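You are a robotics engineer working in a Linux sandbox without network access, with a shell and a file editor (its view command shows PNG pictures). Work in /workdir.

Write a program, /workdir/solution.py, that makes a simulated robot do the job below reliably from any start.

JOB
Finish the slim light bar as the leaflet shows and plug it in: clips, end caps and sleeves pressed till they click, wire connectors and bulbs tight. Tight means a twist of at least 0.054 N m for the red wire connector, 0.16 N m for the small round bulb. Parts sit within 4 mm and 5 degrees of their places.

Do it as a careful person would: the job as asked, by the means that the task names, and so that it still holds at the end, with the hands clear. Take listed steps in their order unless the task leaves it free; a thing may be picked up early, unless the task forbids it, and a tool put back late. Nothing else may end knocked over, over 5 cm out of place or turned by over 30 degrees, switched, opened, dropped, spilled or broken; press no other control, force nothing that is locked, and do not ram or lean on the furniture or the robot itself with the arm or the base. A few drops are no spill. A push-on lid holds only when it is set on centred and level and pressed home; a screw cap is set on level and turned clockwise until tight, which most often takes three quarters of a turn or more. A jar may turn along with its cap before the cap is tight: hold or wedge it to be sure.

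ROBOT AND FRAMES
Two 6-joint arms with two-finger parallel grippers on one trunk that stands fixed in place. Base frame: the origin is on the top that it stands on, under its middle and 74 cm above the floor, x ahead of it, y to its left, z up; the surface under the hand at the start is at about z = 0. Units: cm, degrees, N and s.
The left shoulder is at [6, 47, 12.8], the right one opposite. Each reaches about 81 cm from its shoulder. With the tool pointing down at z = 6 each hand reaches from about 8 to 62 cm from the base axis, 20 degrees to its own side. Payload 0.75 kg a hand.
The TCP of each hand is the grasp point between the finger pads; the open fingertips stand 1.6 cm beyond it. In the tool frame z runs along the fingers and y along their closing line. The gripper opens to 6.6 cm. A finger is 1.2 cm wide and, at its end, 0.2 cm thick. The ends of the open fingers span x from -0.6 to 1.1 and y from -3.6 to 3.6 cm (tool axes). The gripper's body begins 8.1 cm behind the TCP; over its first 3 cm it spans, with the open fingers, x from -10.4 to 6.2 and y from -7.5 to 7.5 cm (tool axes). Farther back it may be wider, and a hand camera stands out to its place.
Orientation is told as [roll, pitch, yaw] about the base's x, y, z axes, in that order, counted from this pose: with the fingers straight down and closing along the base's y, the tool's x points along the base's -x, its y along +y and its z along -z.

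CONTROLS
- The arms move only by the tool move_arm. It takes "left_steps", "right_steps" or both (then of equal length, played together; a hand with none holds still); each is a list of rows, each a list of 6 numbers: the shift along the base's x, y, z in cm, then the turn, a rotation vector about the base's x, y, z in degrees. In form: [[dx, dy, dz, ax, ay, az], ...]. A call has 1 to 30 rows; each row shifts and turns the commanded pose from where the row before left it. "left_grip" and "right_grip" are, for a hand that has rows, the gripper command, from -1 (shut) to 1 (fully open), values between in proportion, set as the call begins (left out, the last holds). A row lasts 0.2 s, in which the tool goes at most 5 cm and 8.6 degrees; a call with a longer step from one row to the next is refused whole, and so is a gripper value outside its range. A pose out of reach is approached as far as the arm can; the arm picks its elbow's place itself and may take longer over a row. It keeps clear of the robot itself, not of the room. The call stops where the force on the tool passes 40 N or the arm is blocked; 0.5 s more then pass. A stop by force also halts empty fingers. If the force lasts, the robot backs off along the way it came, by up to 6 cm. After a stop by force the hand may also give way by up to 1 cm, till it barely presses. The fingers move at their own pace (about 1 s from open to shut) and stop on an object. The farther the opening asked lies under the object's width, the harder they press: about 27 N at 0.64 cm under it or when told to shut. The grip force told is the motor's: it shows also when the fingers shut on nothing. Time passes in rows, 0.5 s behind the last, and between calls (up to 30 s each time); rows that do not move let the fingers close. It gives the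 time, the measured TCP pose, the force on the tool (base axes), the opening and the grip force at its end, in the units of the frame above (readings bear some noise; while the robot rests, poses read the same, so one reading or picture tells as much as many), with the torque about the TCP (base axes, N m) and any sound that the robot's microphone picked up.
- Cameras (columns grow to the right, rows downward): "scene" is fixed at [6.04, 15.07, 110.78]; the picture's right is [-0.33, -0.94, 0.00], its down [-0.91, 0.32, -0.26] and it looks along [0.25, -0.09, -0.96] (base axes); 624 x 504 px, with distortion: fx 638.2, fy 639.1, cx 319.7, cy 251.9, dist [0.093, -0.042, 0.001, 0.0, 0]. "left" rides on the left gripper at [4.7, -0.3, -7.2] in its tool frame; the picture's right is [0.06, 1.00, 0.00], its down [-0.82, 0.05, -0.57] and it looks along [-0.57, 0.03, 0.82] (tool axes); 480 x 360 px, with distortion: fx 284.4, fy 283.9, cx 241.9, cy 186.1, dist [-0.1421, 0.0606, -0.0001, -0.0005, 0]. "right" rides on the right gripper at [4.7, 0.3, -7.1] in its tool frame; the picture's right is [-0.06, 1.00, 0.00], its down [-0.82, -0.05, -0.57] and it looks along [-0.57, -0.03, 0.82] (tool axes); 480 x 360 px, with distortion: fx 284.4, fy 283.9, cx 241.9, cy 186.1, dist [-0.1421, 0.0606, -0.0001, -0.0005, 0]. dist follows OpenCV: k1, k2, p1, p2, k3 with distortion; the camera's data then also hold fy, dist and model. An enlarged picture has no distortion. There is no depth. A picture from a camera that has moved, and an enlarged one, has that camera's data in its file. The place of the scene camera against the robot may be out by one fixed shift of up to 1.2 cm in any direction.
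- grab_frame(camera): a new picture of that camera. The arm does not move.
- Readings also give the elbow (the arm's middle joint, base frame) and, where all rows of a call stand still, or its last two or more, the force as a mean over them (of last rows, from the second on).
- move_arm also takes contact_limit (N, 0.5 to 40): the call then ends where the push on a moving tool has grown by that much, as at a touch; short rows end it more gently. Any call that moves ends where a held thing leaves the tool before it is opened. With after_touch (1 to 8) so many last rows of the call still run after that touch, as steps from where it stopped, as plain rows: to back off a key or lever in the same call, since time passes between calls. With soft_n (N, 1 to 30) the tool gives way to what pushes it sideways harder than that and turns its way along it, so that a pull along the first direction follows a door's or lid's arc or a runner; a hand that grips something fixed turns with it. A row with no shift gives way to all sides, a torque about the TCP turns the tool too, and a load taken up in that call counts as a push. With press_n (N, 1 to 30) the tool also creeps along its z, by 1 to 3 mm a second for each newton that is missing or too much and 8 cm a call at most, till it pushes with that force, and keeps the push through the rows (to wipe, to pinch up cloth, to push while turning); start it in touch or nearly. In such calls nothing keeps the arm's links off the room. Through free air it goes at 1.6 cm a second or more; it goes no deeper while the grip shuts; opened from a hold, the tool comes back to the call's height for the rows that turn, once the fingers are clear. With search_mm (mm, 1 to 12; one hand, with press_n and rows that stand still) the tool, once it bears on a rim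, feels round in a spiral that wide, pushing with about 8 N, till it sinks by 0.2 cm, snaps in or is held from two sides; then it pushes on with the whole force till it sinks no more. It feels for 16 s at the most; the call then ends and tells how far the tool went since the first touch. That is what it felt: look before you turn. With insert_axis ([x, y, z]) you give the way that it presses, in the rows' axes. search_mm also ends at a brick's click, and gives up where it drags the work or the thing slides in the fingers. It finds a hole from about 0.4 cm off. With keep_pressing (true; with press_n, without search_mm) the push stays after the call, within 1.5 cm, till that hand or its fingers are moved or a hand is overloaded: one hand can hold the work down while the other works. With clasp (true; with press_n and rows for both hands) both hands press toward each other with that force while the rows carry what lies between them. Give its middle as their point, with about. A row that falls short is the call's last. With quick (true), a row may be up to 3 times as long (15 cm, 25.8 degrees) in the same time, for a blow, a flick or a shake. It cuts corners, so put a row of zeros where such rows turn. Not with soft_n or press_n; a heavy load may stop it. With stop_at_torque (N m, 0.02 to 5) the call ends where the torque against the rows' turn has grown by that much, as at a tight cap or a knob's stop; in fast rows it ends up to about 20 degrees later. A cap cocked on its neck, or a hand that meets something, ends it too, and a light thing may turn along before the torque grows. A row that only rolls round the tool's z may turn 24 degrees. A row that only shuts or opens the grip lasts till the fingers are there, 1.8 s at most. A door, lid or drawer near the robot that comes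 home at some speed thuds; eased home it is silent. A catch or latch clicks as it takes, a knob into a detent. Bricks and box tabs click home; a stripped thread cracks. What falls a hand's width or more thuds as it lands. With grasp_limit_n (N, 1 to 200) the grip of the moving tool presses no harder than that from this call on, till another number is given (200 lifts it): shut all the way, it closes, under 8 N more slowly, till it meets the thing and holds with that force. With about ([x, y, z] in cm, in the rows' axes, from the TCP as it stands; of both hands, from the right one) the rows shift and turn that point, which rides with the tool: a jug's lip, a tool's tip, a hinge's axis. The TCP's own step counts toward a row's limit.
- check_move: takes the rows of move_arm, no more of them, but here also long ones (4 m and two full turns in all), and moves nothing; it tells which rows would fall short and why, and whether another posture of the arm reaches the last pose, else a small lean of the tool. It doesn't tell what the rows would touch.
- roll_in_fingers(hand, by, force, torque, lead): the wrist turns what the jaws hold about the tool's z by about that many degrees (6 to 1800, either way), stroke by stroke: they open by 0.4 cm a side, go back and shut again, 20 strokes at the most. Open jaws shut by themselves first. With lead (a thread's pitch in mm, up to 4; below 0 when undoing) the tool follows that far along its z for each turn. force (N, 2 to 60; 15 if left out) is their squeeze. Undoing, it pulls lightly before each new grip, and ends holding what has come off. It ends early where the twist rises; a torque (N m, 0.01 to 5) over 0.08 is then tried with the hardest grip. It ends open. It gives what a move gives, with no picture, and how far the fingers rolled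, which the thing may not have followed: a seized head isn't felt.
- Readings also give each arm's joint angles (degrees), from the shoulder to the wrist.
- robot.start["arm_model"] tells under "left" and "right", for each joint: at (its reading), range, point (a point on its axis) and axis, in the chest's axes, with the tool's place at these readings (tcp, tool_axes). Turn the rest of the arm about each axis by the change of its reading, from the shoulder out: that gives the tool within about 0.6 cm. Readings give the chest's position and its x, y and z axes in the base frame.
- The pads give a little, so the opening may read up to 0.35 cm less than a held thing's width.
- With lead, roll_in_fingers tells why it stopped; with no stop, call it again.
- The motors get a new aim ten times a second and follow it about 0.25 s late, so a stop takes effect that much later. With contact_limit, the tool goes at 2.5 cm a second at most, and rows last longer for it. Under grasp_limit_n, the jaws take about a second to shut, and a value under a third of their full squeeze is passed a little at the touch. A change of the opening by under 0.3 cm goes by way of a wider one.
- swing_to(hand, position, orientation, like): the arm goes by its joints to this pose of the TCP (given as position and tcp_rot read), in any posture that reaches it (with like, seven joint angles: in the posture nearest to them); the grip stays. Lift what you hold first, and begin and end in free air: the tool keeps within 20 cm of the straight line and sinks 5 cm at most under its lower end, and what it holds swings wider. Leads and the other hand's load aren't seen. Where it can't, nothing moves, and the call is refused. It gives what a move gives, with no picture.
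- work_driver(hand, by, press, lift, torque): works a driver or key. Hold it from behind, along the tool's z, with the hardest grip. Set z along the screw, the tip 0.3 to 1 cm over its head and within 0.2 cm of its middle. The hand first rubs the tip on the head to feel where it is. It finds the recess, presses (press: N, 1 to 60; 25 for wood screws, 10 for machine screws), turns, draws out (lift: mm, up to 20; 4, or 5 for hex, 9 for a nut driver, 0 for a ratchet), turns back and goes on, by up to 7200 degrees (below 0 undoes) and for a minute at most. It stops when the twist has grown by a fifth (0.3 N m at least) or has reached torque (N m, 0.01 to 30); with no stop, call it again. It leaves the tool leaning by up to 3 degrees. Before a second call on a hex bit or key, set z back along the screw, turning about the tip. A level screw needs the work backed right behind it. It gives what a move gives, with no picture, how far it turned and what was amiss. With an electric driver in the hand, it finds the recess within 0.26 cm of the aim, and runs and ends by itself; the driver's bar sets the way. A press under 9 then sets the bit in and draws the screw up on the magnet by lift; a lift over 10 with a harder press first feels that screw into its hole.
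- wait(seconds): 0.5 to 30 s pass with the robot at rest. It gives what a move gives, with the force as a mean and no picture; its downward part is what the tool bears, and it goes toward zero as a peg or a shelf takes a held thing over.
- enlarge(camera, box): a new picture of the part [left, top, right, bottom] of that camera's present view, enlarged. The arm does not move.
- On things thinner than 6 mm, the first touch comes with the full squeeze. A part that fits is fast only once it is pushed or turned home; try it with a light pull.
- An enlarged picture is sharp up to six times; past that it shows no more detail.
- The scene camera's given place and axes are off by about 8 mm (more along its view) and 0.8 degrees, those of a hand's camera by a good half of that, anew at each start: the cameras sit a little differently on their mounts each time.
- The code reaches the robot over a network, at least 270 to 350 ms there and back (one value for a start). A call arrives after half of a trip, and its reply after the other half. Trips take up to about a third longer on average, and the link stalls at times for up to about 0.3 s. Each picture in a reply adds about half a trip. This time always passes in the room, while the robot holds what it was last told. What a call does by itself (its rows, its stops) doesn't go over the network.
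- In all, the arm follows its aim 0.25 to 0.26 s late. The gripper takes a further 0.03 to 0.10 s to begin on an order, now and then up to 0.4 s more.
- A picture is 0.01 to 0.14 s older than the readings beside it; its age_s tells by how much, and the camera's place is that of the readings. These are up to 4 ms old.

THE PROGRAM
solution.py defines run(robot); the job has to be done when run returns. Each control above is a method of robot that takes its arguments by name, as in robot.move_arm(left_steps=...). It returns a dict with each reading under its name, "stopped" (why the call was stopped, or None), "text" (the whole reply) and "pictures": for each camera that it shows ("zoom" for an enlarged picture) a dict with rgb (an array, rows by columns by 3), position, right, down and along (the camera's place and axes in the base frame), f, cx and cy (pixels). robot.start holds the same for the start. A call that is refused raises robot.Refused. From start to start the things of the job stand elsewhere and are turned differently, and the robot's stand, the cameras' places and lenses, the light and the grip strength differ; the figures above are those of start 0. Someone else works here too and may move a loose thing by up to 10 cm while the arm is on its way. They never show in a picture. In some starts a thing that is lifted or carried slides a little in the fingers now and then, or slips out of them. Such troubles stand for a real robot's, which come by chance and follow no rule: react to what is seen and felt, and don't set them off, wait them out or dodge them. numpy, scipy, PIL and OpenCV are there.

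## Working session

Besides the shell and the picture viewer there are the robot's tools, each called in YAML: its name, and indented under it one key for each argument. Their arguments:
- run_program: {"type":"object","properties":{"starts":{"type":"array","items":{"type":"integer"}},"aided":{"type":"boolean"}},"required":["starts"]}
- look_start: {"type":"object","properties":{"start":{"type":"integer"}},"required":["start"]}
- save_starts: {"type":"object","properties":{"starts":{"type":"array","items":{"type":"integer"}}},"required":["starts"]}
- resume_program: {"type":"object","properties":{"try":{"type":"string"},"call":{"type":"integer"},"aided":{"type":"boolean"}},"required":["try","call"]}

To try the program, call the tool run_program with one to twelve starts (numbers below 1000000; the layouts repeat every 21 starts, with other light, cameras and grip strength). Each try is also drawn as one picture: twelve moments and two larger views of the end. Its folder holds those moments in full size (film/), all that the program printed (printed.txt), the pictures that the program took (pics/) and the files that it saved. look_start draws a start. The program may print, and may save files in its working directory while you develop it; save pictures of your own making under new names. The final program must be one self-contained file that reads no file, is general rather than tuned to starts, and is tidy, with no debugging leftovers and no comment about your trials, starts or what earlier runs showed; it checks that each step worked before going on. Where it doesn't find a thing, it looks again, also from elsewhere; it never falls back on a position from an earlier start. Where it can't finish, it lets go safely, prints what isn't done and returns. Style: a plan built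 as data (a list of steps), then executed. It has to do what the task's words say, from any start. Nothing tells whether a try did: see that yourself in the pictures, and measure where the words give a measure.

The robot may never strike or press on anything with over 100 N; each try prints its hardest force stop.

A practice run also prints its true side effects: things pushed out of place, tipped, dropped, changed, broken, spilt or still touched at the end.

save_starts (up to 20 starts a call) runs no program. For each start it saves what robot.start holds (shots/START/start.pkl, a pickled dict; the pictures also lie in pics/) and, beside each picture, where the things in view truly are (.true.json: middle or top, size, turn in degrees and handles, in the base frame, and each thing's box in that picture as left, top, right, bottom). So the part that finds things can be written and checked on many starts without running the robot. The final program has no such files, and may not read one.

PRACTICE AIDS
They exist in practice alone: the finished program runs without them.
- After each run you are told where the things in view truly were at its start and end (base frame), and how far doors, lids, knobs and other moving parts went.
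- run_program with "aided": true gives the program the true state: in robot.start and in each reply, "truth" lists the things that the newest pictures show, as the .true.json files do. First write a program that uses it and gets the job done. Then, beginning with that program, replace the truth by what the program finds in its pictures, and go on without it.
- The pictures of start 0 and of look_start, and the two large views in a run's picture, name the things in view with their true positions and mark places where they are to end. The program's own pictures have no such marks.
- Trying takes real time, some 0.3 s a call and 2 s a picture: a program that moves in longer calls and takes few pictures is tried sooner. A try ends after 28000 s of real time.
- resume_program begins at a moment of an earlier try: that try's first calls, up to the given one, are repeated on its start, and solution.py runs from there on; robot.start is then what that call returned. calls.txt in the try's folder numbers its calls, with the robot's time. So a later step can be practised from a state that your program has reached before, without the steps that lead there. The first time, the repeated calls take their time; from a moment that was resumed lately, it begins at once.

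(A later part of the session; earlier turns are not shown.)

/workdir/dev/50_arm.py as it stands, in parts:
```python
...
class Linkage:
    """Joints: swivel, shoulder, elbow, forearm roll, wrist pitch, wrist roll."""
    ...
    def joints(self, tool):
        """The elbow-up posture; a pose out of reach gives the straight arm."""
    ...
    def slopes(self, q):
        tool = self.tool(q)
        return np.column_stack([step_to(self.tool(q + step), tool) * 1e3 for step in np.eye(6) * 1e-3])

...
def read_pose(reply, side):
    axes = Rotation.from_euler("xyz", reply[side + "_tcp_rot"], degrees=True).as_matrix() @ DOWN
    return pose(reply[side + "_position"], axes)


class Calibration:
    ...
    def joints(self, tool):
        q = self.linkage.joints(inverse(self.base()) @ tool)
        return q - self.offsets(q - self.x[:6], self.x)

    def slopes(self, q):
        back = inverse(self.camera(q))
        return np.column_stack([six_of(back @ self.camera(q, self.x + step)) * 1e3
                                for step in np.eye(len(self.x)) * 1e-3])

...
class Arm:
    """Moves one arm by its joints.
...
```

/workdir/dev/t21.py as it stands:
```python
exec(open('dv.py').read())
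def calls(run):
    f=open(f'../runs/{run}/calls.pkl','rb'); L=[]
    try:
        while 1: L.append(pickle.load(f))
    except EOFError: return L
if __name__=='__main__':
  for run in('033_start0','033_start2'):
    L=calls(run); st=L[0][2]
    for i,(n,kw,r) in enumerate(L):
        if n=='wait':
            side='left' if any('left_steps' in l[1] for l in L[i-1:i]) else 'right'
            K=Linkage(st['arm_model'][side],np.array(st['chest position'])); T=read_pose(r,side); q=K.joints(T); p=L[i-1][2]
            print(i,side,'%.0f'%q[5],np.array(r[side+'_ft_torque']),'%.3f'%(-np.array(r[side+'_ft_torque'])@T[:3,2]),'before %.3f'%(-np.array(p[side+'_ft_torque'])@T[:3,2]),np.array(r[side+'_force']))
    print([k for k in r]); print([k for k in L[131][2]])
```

View /workdir/pics/a.png

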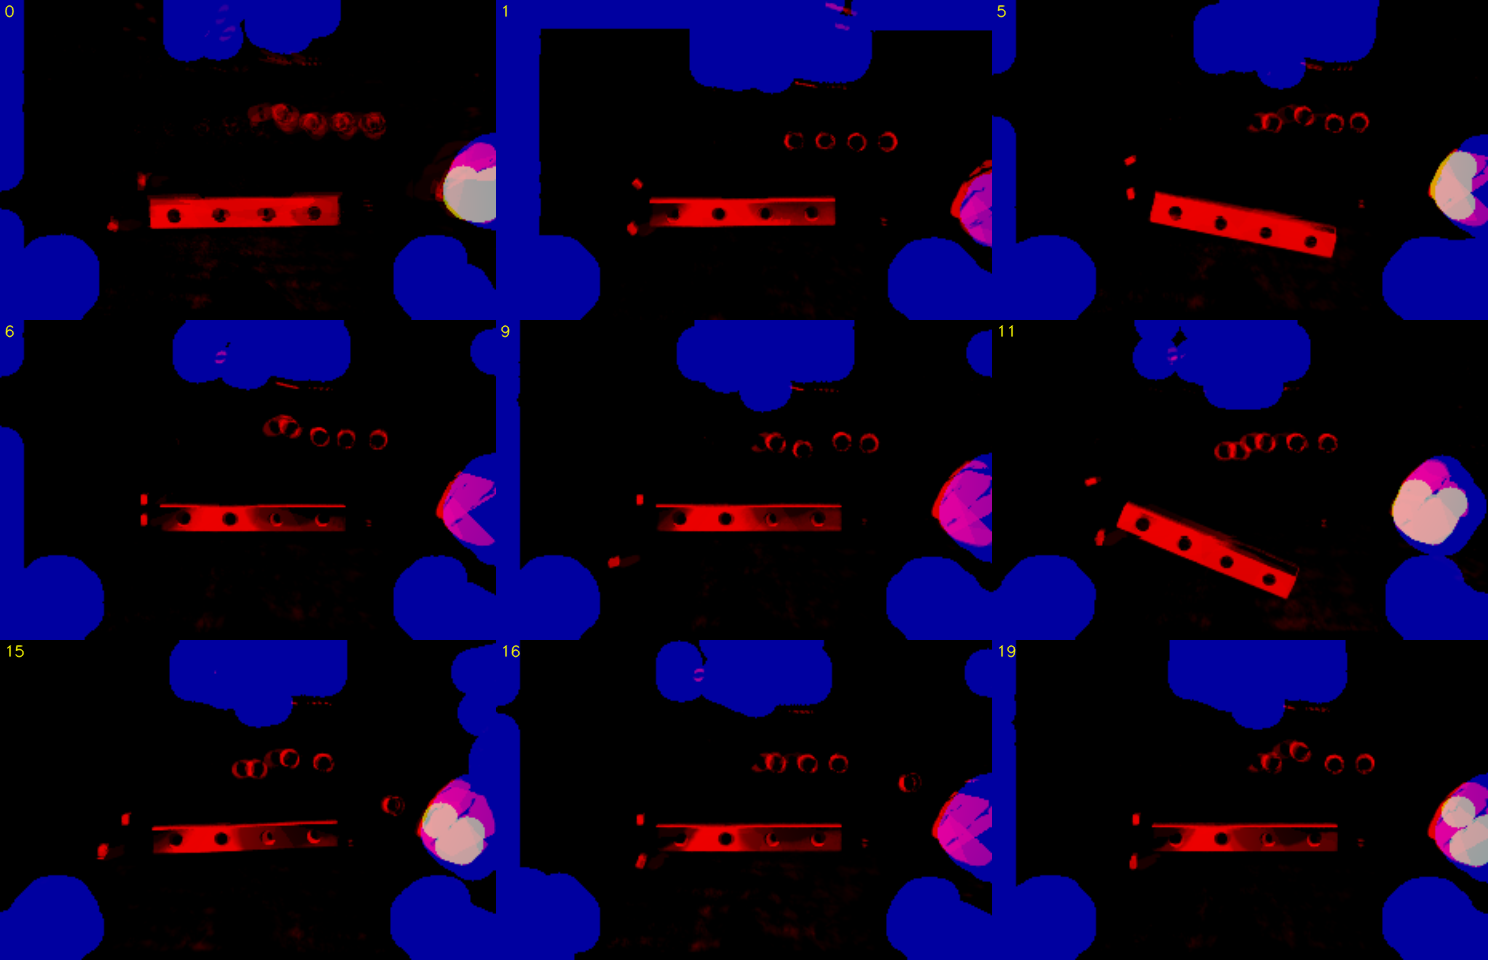

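```bash
cd /workdir/runs; for s in 1 3 4 9; do echo == $s; grep -E "heard|STEP| push " 036_start$s/log.txt | sed -e "s/>> move_arm//" | cut -c1-170 | awk '/STEP/{print; next} /heard/{print p; print; getline; print; next} {p=$0}' | grep -v -E "STEP (2|3|11|12|13|14)"; done
```

```text
== 1
27 66s STEP 0 clip [0.   0.   2.33] real 131
44 133s push 0 [ 0.03 -0.07  0.18 -0.26 -0.14 -0.05] [  9.  -17.2   1.7] False
46 136s        {'heard': 'snap'}
46 136s push 0 [ 0.02 -0.03 -0.03 -0.1   0.02  0.11] [  9.4 -20.   -1.9] True
44 133s push 0 [ 0.03 -0.07  0.18 -0.26 -0.14 -0.05] [  9.  -17.2   1.7] False
47 137s        {'heard': 'pop'}
103 294s        {'heard': 'snap'}
343 707s STEP 1 clip [  0.   -21.21   2.33] real 1016
381 790s push 0 [ 0.02 -0.04  0.02  0.09  0.01  0.29] [-0.8  0.3  0.3] False
383 793s        {'heard': 'snap'}
383 793s push 4 [ 0.01 -0.   -0.08  0.07 -0.    0.18] [0.5 0.1 2.8] True
486 1039s STEP 4 end cap [ 0.   24.15  2.33] real 1389
507 1084s push 0 [ 0.01 -0.02  0.03 -0.03  0.04 -0.16] [-5.2  6.  -3.1] False
509 1087s        {'heard': 'snap'}
509 1087s push 4 [ 0.01  0.01 -0.14 -0.01  0.01 -0.13] [ 0.5 -1.2 -0.1] True
511 1091s STEP 5 end cap [  0.   -24.15   2.33] real 1442
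534 1143s push 0 [-0.01 -0.04  0.07 -0.03 -0.02  0.29] [ 0.3  0.1 -2.6] False
536 1146s        {'heard': 'snap'}
536 1146s push 4 [-0.06 -0.05 -0.2  -0.08  0.23 -0.21] [ 5.9  9.3 -1.4] True
538 1149s STEP 6 cover [0.   0.   2.09] real 1498
575 1214s STEP 7 sleeve [ 0.   17.25  5.7 ] real 1572
602 1276s push 0 [-0.01 -0.01  0.62  0.07 -0.14 -0.14] [-0.3  2.  -0.2] False
604 1280s        {'heard': 'snap'}
604 1280s push 4 [ 0.06 -0.    0.12  0.11 -0.28  0.26] [ 0.5  0.9 -6.2] True
602 1276s push 0 [-0.01 -0.01  0.62  0.07 -0.14 -0.14] [-0.3  2.  -0.2] False
605 1281s        {'heard': 'pop'}
617 1320s        {'heard': 'snap'}
602 1276s push 0 [-0.01 -0.01  0.62  0.07 -0.14 -0.14] [-0.3  2.  -0.2] False
618 1322s        {'heard': 'pop'}
626 1335s push 0 [-0.02  0.05  1.74  0.01  0.02  0.11] [-0.4  0.9 -0.4] False
634 1348s push 0 [-0.02 -0.02  0.14 -0.23 -0.19 -0.01] [-3.9  3.6 -2.2] False
636 1351s        {'heard': 'snap'}
636 1351s push 4 [-0.01 -0.1  -0.01 -0.12  0.06  0.29] [ 5.6 -8.5  1.1] True
638 1354s STEP 8 sleeve [0.   5.75 5.7 ] real 1727
663 1405s push 4 [-0.02  0.03  0.19  0.09 -0.17  0.18] [ -7.8 -13.3  -4.6] False
665 1409s        {'heard': 'snap'}
665 1409s push 9 [ 0.04 -0.01 -0.06 -0.   -0.04  0.29] [ 0.2  0.5 -1.2] True
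667 1412s STEP 9 sleeve [ 0.   -5.75  5.7 ] real 1798
691 1457s push 0 [ 0.02 -0.01  0.06  0.11 -0.11 -0.11] [ 0.9  1.7 -0.9] False
693 1460s        {'heard': 'snap'}
693 1460s push 4 [ 0.03  0.   -0.1   0.09 -0.11  0.06] [ 0.3  2.5 -2.4] True
695 1463s STEP 10 sleeve [  0.   -17.25   5.7 ] real 1861
717 1503s push 0 [-0.02 -0.05  0.3   0.09  0.03 -0.05] [-1.8 -2.5 -3. ] False
719 1506s        {'heard': 'snap'}
719 1506s push 0 [ 0.04 -0.02  0.08  0.1  -0.1  -0.25] [ 0.   1.4 -2.2] True
941 2010s STEP 15 plug [  0.4  -31.82   3.48] real 2537
== 3
27 65s STEP 0 clip [0.   0.   2.33] real 132
46 136s push 0 [ 0.03 -0.05 -0.02 -0.33  0.05 -0.14] [ 1.7 -1.4 -1.9] False
48 139s        {'heard': 'snap'}
48 139s push 4 [ 0.02 -0.05 -0.09 -0.15 -0.05 -0.09] [ 2.1 -2.9 -0.7] True
50 142s STEP 1 clip [  0.   -21.21   2.33] real 209
87 222s push 0 [-0.03  0.03  0.01  0.12  0.06 -0.06] [-0.8 -0.8 -2. ] False
89 225s        {'heard': 'snap'}
89 225s push 4 [-0.02  0.06 -0.12  0.14  0.05  0.1 ] [ 4.3  5.1 -0.1] True
208 498s STEP 4 end cap [ 0.   24.15  2.33] real 647
227 537s push 0 [ 0.07 -0.01  0.15  0.06  0.18 -0.  ] [ 3.8 -3.1  1.4] False
229 540s        {'heard': 'snap'}
229 540s push 4 [ 0.    0.02 -0.11  0.07 -0.03  0.27] [-0.3  0.9 -2. ] True
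231 544s STEP 5 end cap [  0.   -24.15   2.33] real 701
250 583s push 0 [ 0.02 -0.01  0.18 -0.02  0.04  0.05] [ 1.4  0.4 -3.3] False
252 586s        {'heard': 'snap'}
252 586s push 4 [-0.05  0.01 -0.11  0.08  0.04  0.13] [-1.1 -3.3 -6. ] True
254 590s STEP 6 cover [0.   0.   2.09] real 760
290 660s STEP 7 sleeve [ 0.   17.25  5.7 ] real 865
316 726s push 4 [-0.    0.    0.55 -0.02 -0.02  0.16] [ 0.5  1.1 -5. ] False
318 729s        {'heard': 'snap'}
318 729s push 4 [-0.   -0.03  0.02 -0.19  0.04 -0.1 ] [ 1.7 -1.5 -3.7] True
320 732s STEP 8 sleeve [0.   5.75 5.7 ] real 967
340 778s push 0 [-0.02 -0.02  0.54  0.14  0.05  0.1 ] [ 0.9 -2.4 -0.3] False
342 782s        {'heard': 'snap'}
342 782s push 0 [-0.04  0.03  0.1  -0.1  -0.06 -0.06] [-1.5  1.5  4.4] True
344 785s STEP 9 sleeve [ 0.   -5.75  5.7 ] real 1035
367 833s push 0 [ 0.   -0.03  0.55 -0.12 -0.06 -0.01] [ 1.8  4.3 -0.8] False
369 836s        {'heard': 'snap'}
369 836s push 0 [ 0.03  0.02  0.08  0.17 -0.18  0.01] [ 0.2 -0.4 -4.5] True
371 840s STEP 10 sleeve [  0.   -17.25   5.7 ] real 1104
391 877s push 0 [-0.03 -0.05  0.63 -0.15 -0.02 -0.12] [-5.2 -9.7 -4.2] False
393 880s        {'heard': 'snap'}
393 880s push 0 [-0.03 -0.01  0.1   0.08 -0.03 -0.18] [3.6 4.  0. ] True
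674 1498s STEP 15 plug [  0.4  -31.82   3.48] real 1788
703 1561s push 4 [-0.06  0.02  0.27  0.21  0.01 -0.19] [ 0.  -1.   0.7] False
705 1564s        {'heard': 'snap'}
705 1564s push 9 [-0.05  0.04 -0.19 -0.17  0.47  0.16] [ 8.6  4.7 -0.9] True
== 4
27 66s STEP 0 clip [0.   0.   2.33] real 130
47 138s push 0 [ 0.03 -0.04  0.2  -0.03 -0.07  0.22] [  7.  -10.6   3.7] False
49 141s        {'heard': 'snap'}
49 141s push 4 [ 0.02  0.08 -0.12  0.25 -0.07 -0.19] [ 5.3 -9.5  0.7] True
51 144s STEP 1 clip [  0.   -21.21   2.33] real 212
89 232s push 0 [ 0.    0.06 -0.03  0.22 -0.01  0.01] [5.1 3.4 1.4] False
91 235s        {'heard': 'snap'}
91 235s push 4 [ 0.02  0.04 -0.09  0.22 -0.06 -0.03] [-0.5 -1.7 -3.8] True
189 465s STEP 4 end cap [ 0.   24.15  2.33] real 601
212 510s push 0 [-0.   -0.04  0.07 -0.11  0.09 -0.04] [-0.1 -0.8 -2.1] False
214 513s        {'heard': 'snap'}
214 513s push 4 [-0.02  0.01 -0.15 -0.11  0.01 -0.02] [ 0.1 -0.1 -5.7] True
216 516s STEP 5 end cap [  0.   -24.15   2.33] real 660
237 560s push 0 [ 0.    0.04 -0.    0.01 -0.05  0.24] [-3.6 -1.6 -1.9] False
239 563s        {'heard': 'snap'}
239 563s push 4 [-0.02  0.03 -0.11 -0.03 -0.    0.11] [0.8 0.8 2.6] True
241 566s STEP 6 cover [0.   0.   2.09] real 724
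269 617s push 3 [-0.13 -0.17  1.05 -0.26  0.25  0.39] [15.2 24.2 -0.8] False
271 620s        {'heard': 'pop'}
271 620s push 3 [-0.05 -0.17  0.24 -0.47  0.14  0.08] [-3.1 -5.6 -8.5] False
276 628s STEP 7 sleeve [ 0.   17.25  5.7 ] real 807
325 756s push 0 [-0.01  0.01  0.61  0.25  0.1  -0.25] [ 6.9 -7.8  0.9] False
327 760s        {'heard': 'snap'}
327 760s push 0 [-0.    0.    0.03 -0.05  0.03  0.06] [-3.   3.3 -0.9] True
329 763s STEP 8 sleeve [0.   5.75 5.7 ] real 978
366 838s STEP 9 sleeve [ 0.   -5.75  5.7 ] real 1089
388 880s push 0 [-0.04  0.01  0.28  0.11 -0.07 -0.18] [ 1.   0.  -1.6] False
390 883s        {'heard': 'snap'}
390 883s push 0 [-0.01  0.    0.03  0.09 -0.   -0.01] [-5.1 -7.9 -8.6] True
388 880s push 0 [-0.04  0.01  0.28  0.11 -0.07 -0.18] [ 1.   0.  -1.6] False
391 885s        {'heard': 'pop'}
431 976s        {'heard': 'snap'}
388 880s push 0 [-0.04  0.01  0.28  0.11 -0.07 -0.18] [ 1.   0.  -1.6] False
432 978s        {'heard': 'pop'}
440 991s push 0 [ 0.08  0.07  1.73  0.15 -0.13  0.25] [ 0.7  1.1 -0.5] False
446 1001s push 0 [-0.01  0.    0.19 -0.03 -0.17  0.02] [ -7.5 -12.6  -4.7] False
448 1004s        {'heard': 'snap'}
448 1004s push 0 [ 0.01 -0.01  0.04  0.08  0.21  0.02] [-4.8 -6.8 -3.5] True
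450 1008s STEP 10 sleeve [  0.   -17.25   5.7 ] real 1279
470 1046s push 0 [-0.03  0.    0.59  0.13  0.11 -0.06] [ 4.5  4.  -0.9] False
472 1050s        {'heard': 'snap'}
472 1050s push 0 [-0.01 -0.04  0.11 -0.14  0.19 -0.01] [-3.2 -3.3 -1. ] True
852 1845s STEP 15 plug [  0.4  -31.82   3.48] real 2141
== 9
27 67s STEP 0 clip [0.   0.   2.33] real 132
47 138s push 4 [ 0.01 -0.02  0.19 -0.21 -0.12 -0.28] [-7.7 12.  -2.2] False
49 141s        {'heard': 'snap'}
49 141s push 9 [ 0.04 -0.06 -0.07 -0.01  0.08 -0.12] [-6.   9.2 -7. ] True
51 145s STEP 1 clip [  0.   -21.21   2.33] real 217
89 230s push 0 [-0.03 -0.04 -0.   -0.06 -0.13  0.19] [ 2.1  4.2 -3.1] False
91 233s        {'heard': 'snap'}
91 233s push 4 [-0.01  0.   -0.05  0.29  0.11 -0.06] [ 0.1  0.4 -3. ] True
209 505s STEP 4 end cap [ 0.   24.15  2.33] real 654
234 568s push 4 [ 0.    0.24 -0.19  0.47  0.13  0.1 ] [ 1.4 -1.8 -4.8] False
236 572s        {'heard': 'snap'}
236 572s push 9 [ 0.06  0.2  -0.41  0.52  0.16  0.18] [ 1.2 -1.1 -1.3] True
238 575s STEP 5 end cap [  0.   -24.15   2.33] real 739
304 786s STEP 6 cover [0.   0.   2.09] real 1207
339 854s STEP 7 sleeve [ 0.   17.25  5.7 ] real 1311
378 956s push 0 [ 0.03 -0.03  0.51 -0.15 -0.15 -0.13] [ 1.2 -2.2  0.1] False
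380 960s        {'heard': 'snap'}
380 960s push 0 [ 0.03 -0.01 -0.05  0.17 -0.06  0.22] [-3.5  5.  -3.3] True
382 963s STEP 8 sleeve [0.   5.75 5.7 ] real 1434
411 1024s push 9 [-0.06 -0.02  0.48  0.38 -0.29 -0.25] [ -7.6 -13.8  -5.2] False
413 1028s        {'heard': 'snap'}
413 1028s push 14 [ 0.01 -0.01  0.1  -0.33  0.19 -0.15] [ -9.4 -17.6  -7.1] True
411 1024s push 9 [-0.06 -0.02  0.48  0.38 -0.29 -0.25] [ -7.6 -13.8  -5.2] False
414 1029s        {'heard': 'pop'}
434 1076s push 0 [-0.04  0.04  2.1   0.12  0.13  0.06] [-0.5  1.5 -1.1] False
448 1100s push 9 [ 0.03 -0.    0.2   0.05 -0.12 -0.2 ] [-4.2  8.2 -1.3] False
450 1104s        {'heard': 'snap'}
450 1104s push 14 [ 0.01  0.04  0.07  0.09  0.16 -0.11] [-7.5 10.8 -6.7] True
452 1107s STEP 9 sleeve [ 0.   -5.75  5.7 ] real 1595
473 1152s push 0 [-0.03 -0.03  0.64 -0.11  0.14  0.01] [-3.5 -3.9  0. ] False
475 1156s        {'heard': 'snap'}
475 1156s push 0 [-0.04 -0.03  0.17 -0.15  0.05  0.  ] [ 0.6  1.3 -1.3] True
477 1159s STEP 10 sleeve [  0.   -17.25   5.7 ] real 1638
497 1199s push 0 [-0.03 -0.    0.63 -0.06  0.02  0.02] [ 4.3  4.  -1.4] False
499 1202s        {'heard': 'snap'}
499 1202s push 0 [-0.01 -0.03  0.09 -0.01 -0.07 -0.07] [2.6 1.8 2.3] True
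983 2170s STEP 15 plug [  0.4  -31.82   3.48] real 2829
1015 2240s push 4 [-0.08 -0.06  0.37  0.48  0.41  0.07] [-11.3  -5.1   1.4] False
1017 2244s        {'heard': 'snap'}
1017 2244s push 9 [-0.07 -0.04 -0.06  0.12  0.44  0.04] [ 4.4  1.5 -4.4] True
```

```bash
cd /workdir/runs; cat 0*/log.txt 2>/dev/null | grep -o "'heard': '[^']*'" | sort | uniq -c; cat 036*/log.txt | grep ">>" | grep -v heard | sed -e 's/^[0-9]* [0-9]*s *//' | cut -c1-150| sed -e 's/[0-9.]\+/N/g' | sort | uniq -c; awk '$1>=352 && $1<=366' 036_start4/log.txt | grep -v -E "  bar |follow" | cut -c1-200;  awk '$1>=255 && $1<=276' 036_start4/log.txt | grep -v -E "  bar |follow" | cut -c1-200
```

```text
     13 'heard': 'pop'
     59 'heard': 'snap'
      1 >> move_arm {'stopped': 'stopped in row N (left hand): the force on the tool passed its limit at N N (the readings are from after the stop); the com
      1 >> move_arm {'stopped': 'stopped in row N (right hand): the held thing left the tool; the commanded pose is now the measured one'}
352 812s push 0 [-0.01 -0.01  0.27 -0.11  0.15 -0.06] [ -8.3 -15.1  -7.3] False
353 812s    feel 0.68/80/0.0 [-0.   -0.    0.    0.04 -0.01 -0.01] true-est [-0.07  0.04  0.  ] yaw 12.0/59.9 tilt 1.0/0.1
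353 812s felt [-0.04  0.01  0.3  -0.1   0.07 -0.1 ]
354 815s push 0 [-0.03  0.07  0.42  0.16 -0.08 -0.1 ] [ 6.2 11.4  2.5] False
355 815s    feel 0.68/80/0.0 [-0.    0.   -0.   -0.04 -0.04  0.01] true-est [ 0.   -0.01  0.05] yaw 12.0/59.9 tilt 1.0/0.1
355 815s felt [ 0.    0.06  0.36  0.12 -0.06 -0.1 ]
356 818s push 4 [ 0.   -0.02  0.06 -0.    0.13 -0.18] [-4.5 -8.4 -5.1] False
357 818s    feel 0.71/82/0.1 [ 0.   -0.   -0.01  0.13  0.05 -0.02] true-est [0.   0.04 0.03] yaw 12.0/59.8 tilt 0.0/0.1
357 818s felt [-0.    0.01  0.08 -0.08  0.08 -0.16]
358 822s push 9 [ 0.    0.07  0.43  0.23  0.01 -0.04] [-11.5 -20.   -5.1] False
359 822s    feel 0.71/83/0.2 [-0.    0.01  0.   -0.21  0.18  0.03] true-est [ 0.01 -0.01 -0.02] yaw 12.0/59.9 tilt 0.0/0.3
359 822s felt [-0.02  0.06  0.42  0.18  0.18 -0.11]
360 825s push 14 [ 0.    0.06  0.4  -0.28 -0.01  0.11] [-13.1 -23.8  -6.9] False
361 825s    feel 0.73/85/0.3 [-0.01  0.   -0.02 -0.18 -0.24  0.03] true-est [-0.01 -0.02  0.05] yaw 12.0/60.2 tilt 0.0/0.1
361 825s felt [0.01 0.08 0.56 0.09 0.05 0.17]
362 830s push 18 [-0.05 -0.02  0.33  0.05 -0.03 -0.13] [-11.1 -18.6  -7. ] False
363 830s    feel narrow 0.48 wide 0.71 [-0.13 -0.   -0.21 -0.04  1.07  0.01]
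363 830s    feel 0.72/85/0.0 [-0.13 -0.   -0.21 -0.05  1.07  0.02] true-est [-0.03 -0.02  0.02] yaw 11.0/59.8 tilt 0.0/1.1
363 830s felt [ 0.02  0.05  0.49 -0.91  0.68 -0.23]
364 834s       >> move_arm {'stopped': 'stopped in row 12 (right hand): the force on the tool passed its limit at 40 N (the readings are from after the stop); the commanded pose is now the measured on
364 834s push 24 [-0.06 -0.13 -0.11 -0.19  0.14 -0.  ] [-5.  -8.7 -2.7] True
366 838s checkpoint 9 call 366
366 838s STEP 9 sleeve [ 0.   -5.75  5.7 ] real 1089
366 838s route sleeve [  7.91 -19.15   2.04] R0(0)
256 594s    feel 0.88/152/0.1 [-0.01  0.    0.   -0.05  0.05 -0.  ] true-est [ 0.02  0.04 -0.02] yaw -90.0/-0.0 tilt 0.0/0.4
256 594s poised [-0.23  0.05  5.73 -0.35  0.23 -0.05] [ 57.13  42.04  48.66   0.22  89.32 -32.17]
257 597s push 0 [-0.03  0.03  4.85 -0.05 -0.08 -0.02] [13.7 20.6  2.2] False
258 597s    feel 0.88/152/0.2 [ 0.    0.01 -0.   -0.17  0.01 -0.  ] true-est [ 0.02  0.05 -0.07] yaw -90.0/-0.0 tilt 0.0/0.1
258 597s felt [-0.03  0.05  4.88 -0.    0.1  -0.03]
259 600s push 0 [ 0.03  0.06  4.13  0.1  -0.09  0.39] [ 3.6  6.8 -3.4] False
260 600s    feel 0.87/150/0.2 [-0.01  0.01 -0.   -0.15 -0.    0.01] true-est [-0.03  0.08 -0.02] yaw -90.0/0.4 tilt 0.0/0.1
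260 600s felt [0.02 0.02 4.13 0.05 0.11 0.42]
261 604s push 0 [ 0.03 -0.04  3.52  0.05  0.01  0.04] [-0.4 -0.3 -5. ] False
262 604s    feel 0.88/152/0.1 [-0.01  0.   -0.   -0.11  0.   -0.  ] true-est [-0.04  0.01 -0.  ] yaw -90.0/0.0 tilt 1.0/0.2
262 604s felt [ 0.04 -0.01  3.51  0.07  0.15  0.05]
263 607s push 0 [-0.06 -0.06  2.84 -0.03  0.15  0.06] [ 2.1  5.1 -3. ] False
264 607s    feel 0.86/149/0.5 [-0.01  0.02 -0.   -0.41  0.05  0.02] true-est [-0.06  0.03 -0.04] yaw -90.0/0.1 tilt 1.0/0.6
264 607s felt [-0.06 -0.03  2.85 -0.08  0.57  0.08]
265 611s push 0 [-0.08 -0.02  2.12 -0.08  0.17  0.19] [ -6.6 -10.1  -7. ] False
266 611s    feel 0.90/145/0.7 [ 0.03 -0.03  0.01  0.64  0.05 -0.02] true-est [-0.03  0.05  0.04] yaw -90.0/0.2 tilt 1.0/0.6
266 611s felt [-0.05 -0.05  2.07 -0.08 -0.57  0.24]
267 614s push 0 [-0.    0.01  1.96  0.22 -0.37  0.14] [ 8.6 13.6 -0.1] False
268 614s    feel 0.92/143/0.2 [ 0.   -0.01  0.    0.2   0.01  0.01] true-est [-0.06  0.02 -0.02] yaw -90.0/0.2 tilt 1.0/0.6
268 614s felt [-0.02 -0.01  1.93  0.24 -0.56  0.17]
269 617s push 3 [-0.13 -0.17  1.05 -0.26  0.25  0.39] [15.2 24.2 -0.8] False
270 617s    feel 0.93/141/0.0 [-0.   -0.    0.    0.04  0.    0.01] true-est [-0.01  0.08  0.03] yaw -90.0/0.4 tilt 0.0/0.4
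270 617s felt [-0.09 -0.19  1.08 -0.27  0.24  0.36]
271 620s       >> move_arm {'heard': 'pop'}
271 620s push 3 [-0.05 -0.17  0.24 -0.47  0.14  0.08] [-3.1 -5.6 -8.5] False
272 620s    feel 0.92/139/0.2 [-0.01  0.   -0.   -0.05 -0.33  0.01] true-est [-0.07  0.05  0.04] yaw -90.0/0.2 tilt 0.0/0.2
272 620s felt [-0.04 -0.16  0.27 -0.09  0.22  0.18]
273 624s push 3 [-0.02 -0.04  0.18  0.11  0.02  0.18] [ 4.9  7.9 -4.8] False
274 624s    feel 0.89/134/0.0 [ 0.   -0.    0.    0.02 -0.01 -0.  ] true-est [-0.07  0.07 -0.03] yaw -90.0/0.2 tilt 0.0/0.1
274 624s felt [-0.03 -0.06  0.14  0.09  0.04  0.23]
276 628s checkpoint 7 call 276
276 628s STEP 7 sleeve [ 0.   17.25  5.7 ] real 807
276 628s route sleeve [  9.95 -22.05   2.01] R0+L0(4)
```

```bash
cd /workdir/dev; cat > t30.py <<'E'
exec(open('t21.py').read().split("if __name__")[0])
run,a,b=sys.argv[1],int(sys.argv[2]),int(sys.argv[3])
C=calls(run); st=C[0][2]
class R: pass
for i in range(a,b+1):
    n,kw,r=C[i]
    if n!='move_arm': continue
    s='right' if 'right_steps' in kw else 'left'
    A=Arm.__new__(Arm); A.side=s; A.linkage=K=Linkage(st['arm_model'][s],np.array(st['chest position']))
    T=read_pose(r,s); q=K.joints(T); F=np.array(r.get(s+'_mean force',r[s+'_force'])); M=np.array(r[s+'_ft_torque'])
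    J=K.slopes(q); tau=np.degrees(F@J[:3])/100+M@J[3:]
    rows=np.array(kw[s+'_steps']); z=np.cumsum(rows[:,2])
    print(i,'q',q,'pos',T[:3,3],'F',F,'tau',tau[:3],'z rows',z.round(1), r.get('heard') or '')
E
python3 t30.py 036_start4 340 366
```

```text
340 q [60.05 46.98 36.9   0.01 85.42  1.03] pos [35.75  4.62 12.45] F [ 9.4 17.   4.5] tau [ 0.2  -2.51 -4.46] z rows [1.3 3.3 5.3 2.9 3.2 3.8 4.4 4.9 5.3 5.4 5.4 5.4 6.5] 
342 q [59.77 46.55 40.86  0.03 82.39  0.36] pos [35.91  4.35 10.77] F [13.5 24.5  5. ] tau [ 0.41 -3.14 -6.4 ] z rows [ 1.2  0.7  0.3 -0.2 -0.2 -0.2 -1.3] 
344 q [59.9  45.83 42.71 -0.18 80.86  0.43] pos [35.83  4.34 10.53] F [ -9.9 -16.5  -6.6] tau [0.15 3.97 5.47] z rows [ 1.   0.5  0.5  0.5 -0.6] 
346 q [60.07 46.28 43.37 -0.38 80.06  1.02] pos [35.76  4.42  9.73] F [ -9.9 -16.9  -7.2] tau [0.07 4.46 5.81] z rows [-1.5 -1.7 -1.9 -2.2 -2.4 -2.4 -2.4 -2.4 -0.8] 
348 q [60.08 46.29 44.46 -0.43 78.95  0.76] pos [35.76  4.42  9.15] F [ 0.5  2.  -0.4] tau [0.32 0.49 0.06] z rows [ 0.4  0.2  0.3  0.2  0.2  0.2  0.2 -0.4] 
350 q [60.2  46.71 44.84 -0.75 78.46  0.93] pos [35.76  4.43  8.52] F [ -8.2 -13.8  -7.1] tau [0.13 4.52 5.28] z rows [-1.6 -1.8 -2.  -2.1 -2.1 -2.1 -2.1 -0.6] 
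352 q [60.14 46.68 45.83 -0.66 77.4   0.97] pos [35.79  4.42  8.04] F [ -8.3 -15.1  -7.3] tau [-0.17  4.76  5.66] z rows [ 1.   0.9  0.7  0.5  0.5  0.5  0.5 -0.6] 
354 q [60.16 46.47 46.03 -0.67 77.11  1.  ] pos [35.79  4.47  8.16] F [ 6.2 11.4  2.5] tau [ 0.16 -1.68 -3.15] z rows [ 1.2  1.   0.9  0.9  0.9  0.9 -0.2] 
356 q [60.08 46.53 46.47 -0.57 76.81  1.  ] pos [35.8   4.39  7.86] F [-4.5 -8.4 -5.1] tau [-0.16  3.3   3.53] z rows [-0.5 -0.7 -1.5 -2.1 -2.7 -2.7 -2.7  0.1] 
358 q [60.07 46.28 46.3  -0.45 76.93  0.86] pos [35.8   4.44  8.21] F [-11.5 -20.   -5.1] tau [-0.05  3.8   6.26] z rows [ 1.2  1.   0.1 -0.8 -1.8 -1.8 -1.8 -0.1] 
360 q [60.19 46.69 45.55 -0.82 77.57  0.76] pos [35.81  4.46  8.18] F [-13.1 -23.8  -6.9] tau [-0.33  4.99  7.6 ] z rows [ 0.5  0.3 -0.1 -1.2 -2.3 -3.4 -4.4 -4.4 -4.4  0.1] 
362 q [60.25 46.35 46.63 -0.99 76.84  1.16] pos [35.75  4.36  7.95] F [-11.1 -18.6  -7. ] tau [0.22 4.82 6.55] z rows [ 1.5  1.3  1.2  1.  -0.1 -1.3 -2.4 -3.5 -4.6 -4.6 -4.6 -0.2] 
364 q [60.25 44.81 50.73 -1.09 73.37  1.05] pos [35.65  4.14  7.36] F [-5.  -8.7 -2.7] tau [0.02 1.94 2.97] z rows [ 1.4  1.2  0.9 -0.1 -1.2 -2.3 -3.3 -4.3 -5.4 -6.4 -6.4 -6.4 -3.3 -0.2] snap
365 q [60.   44.78 50.78 -0.98 73.35  0.96] pos [35.84  4.02  7.36] F [-2.77 -6.67 -1.37] tau [-0.59  1.04  1.92] z rows [0.] 
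366 q [60.16 42.81 48.6  -1.07 78.4   1.07] pos [35.34  3.41 10.33] F [-4.2 -5.3 -5.3] tau [0.58 2.87 2.75] z rows [1.4 2.7 3.9 5.2 5.2 5.2 3.7] 
```

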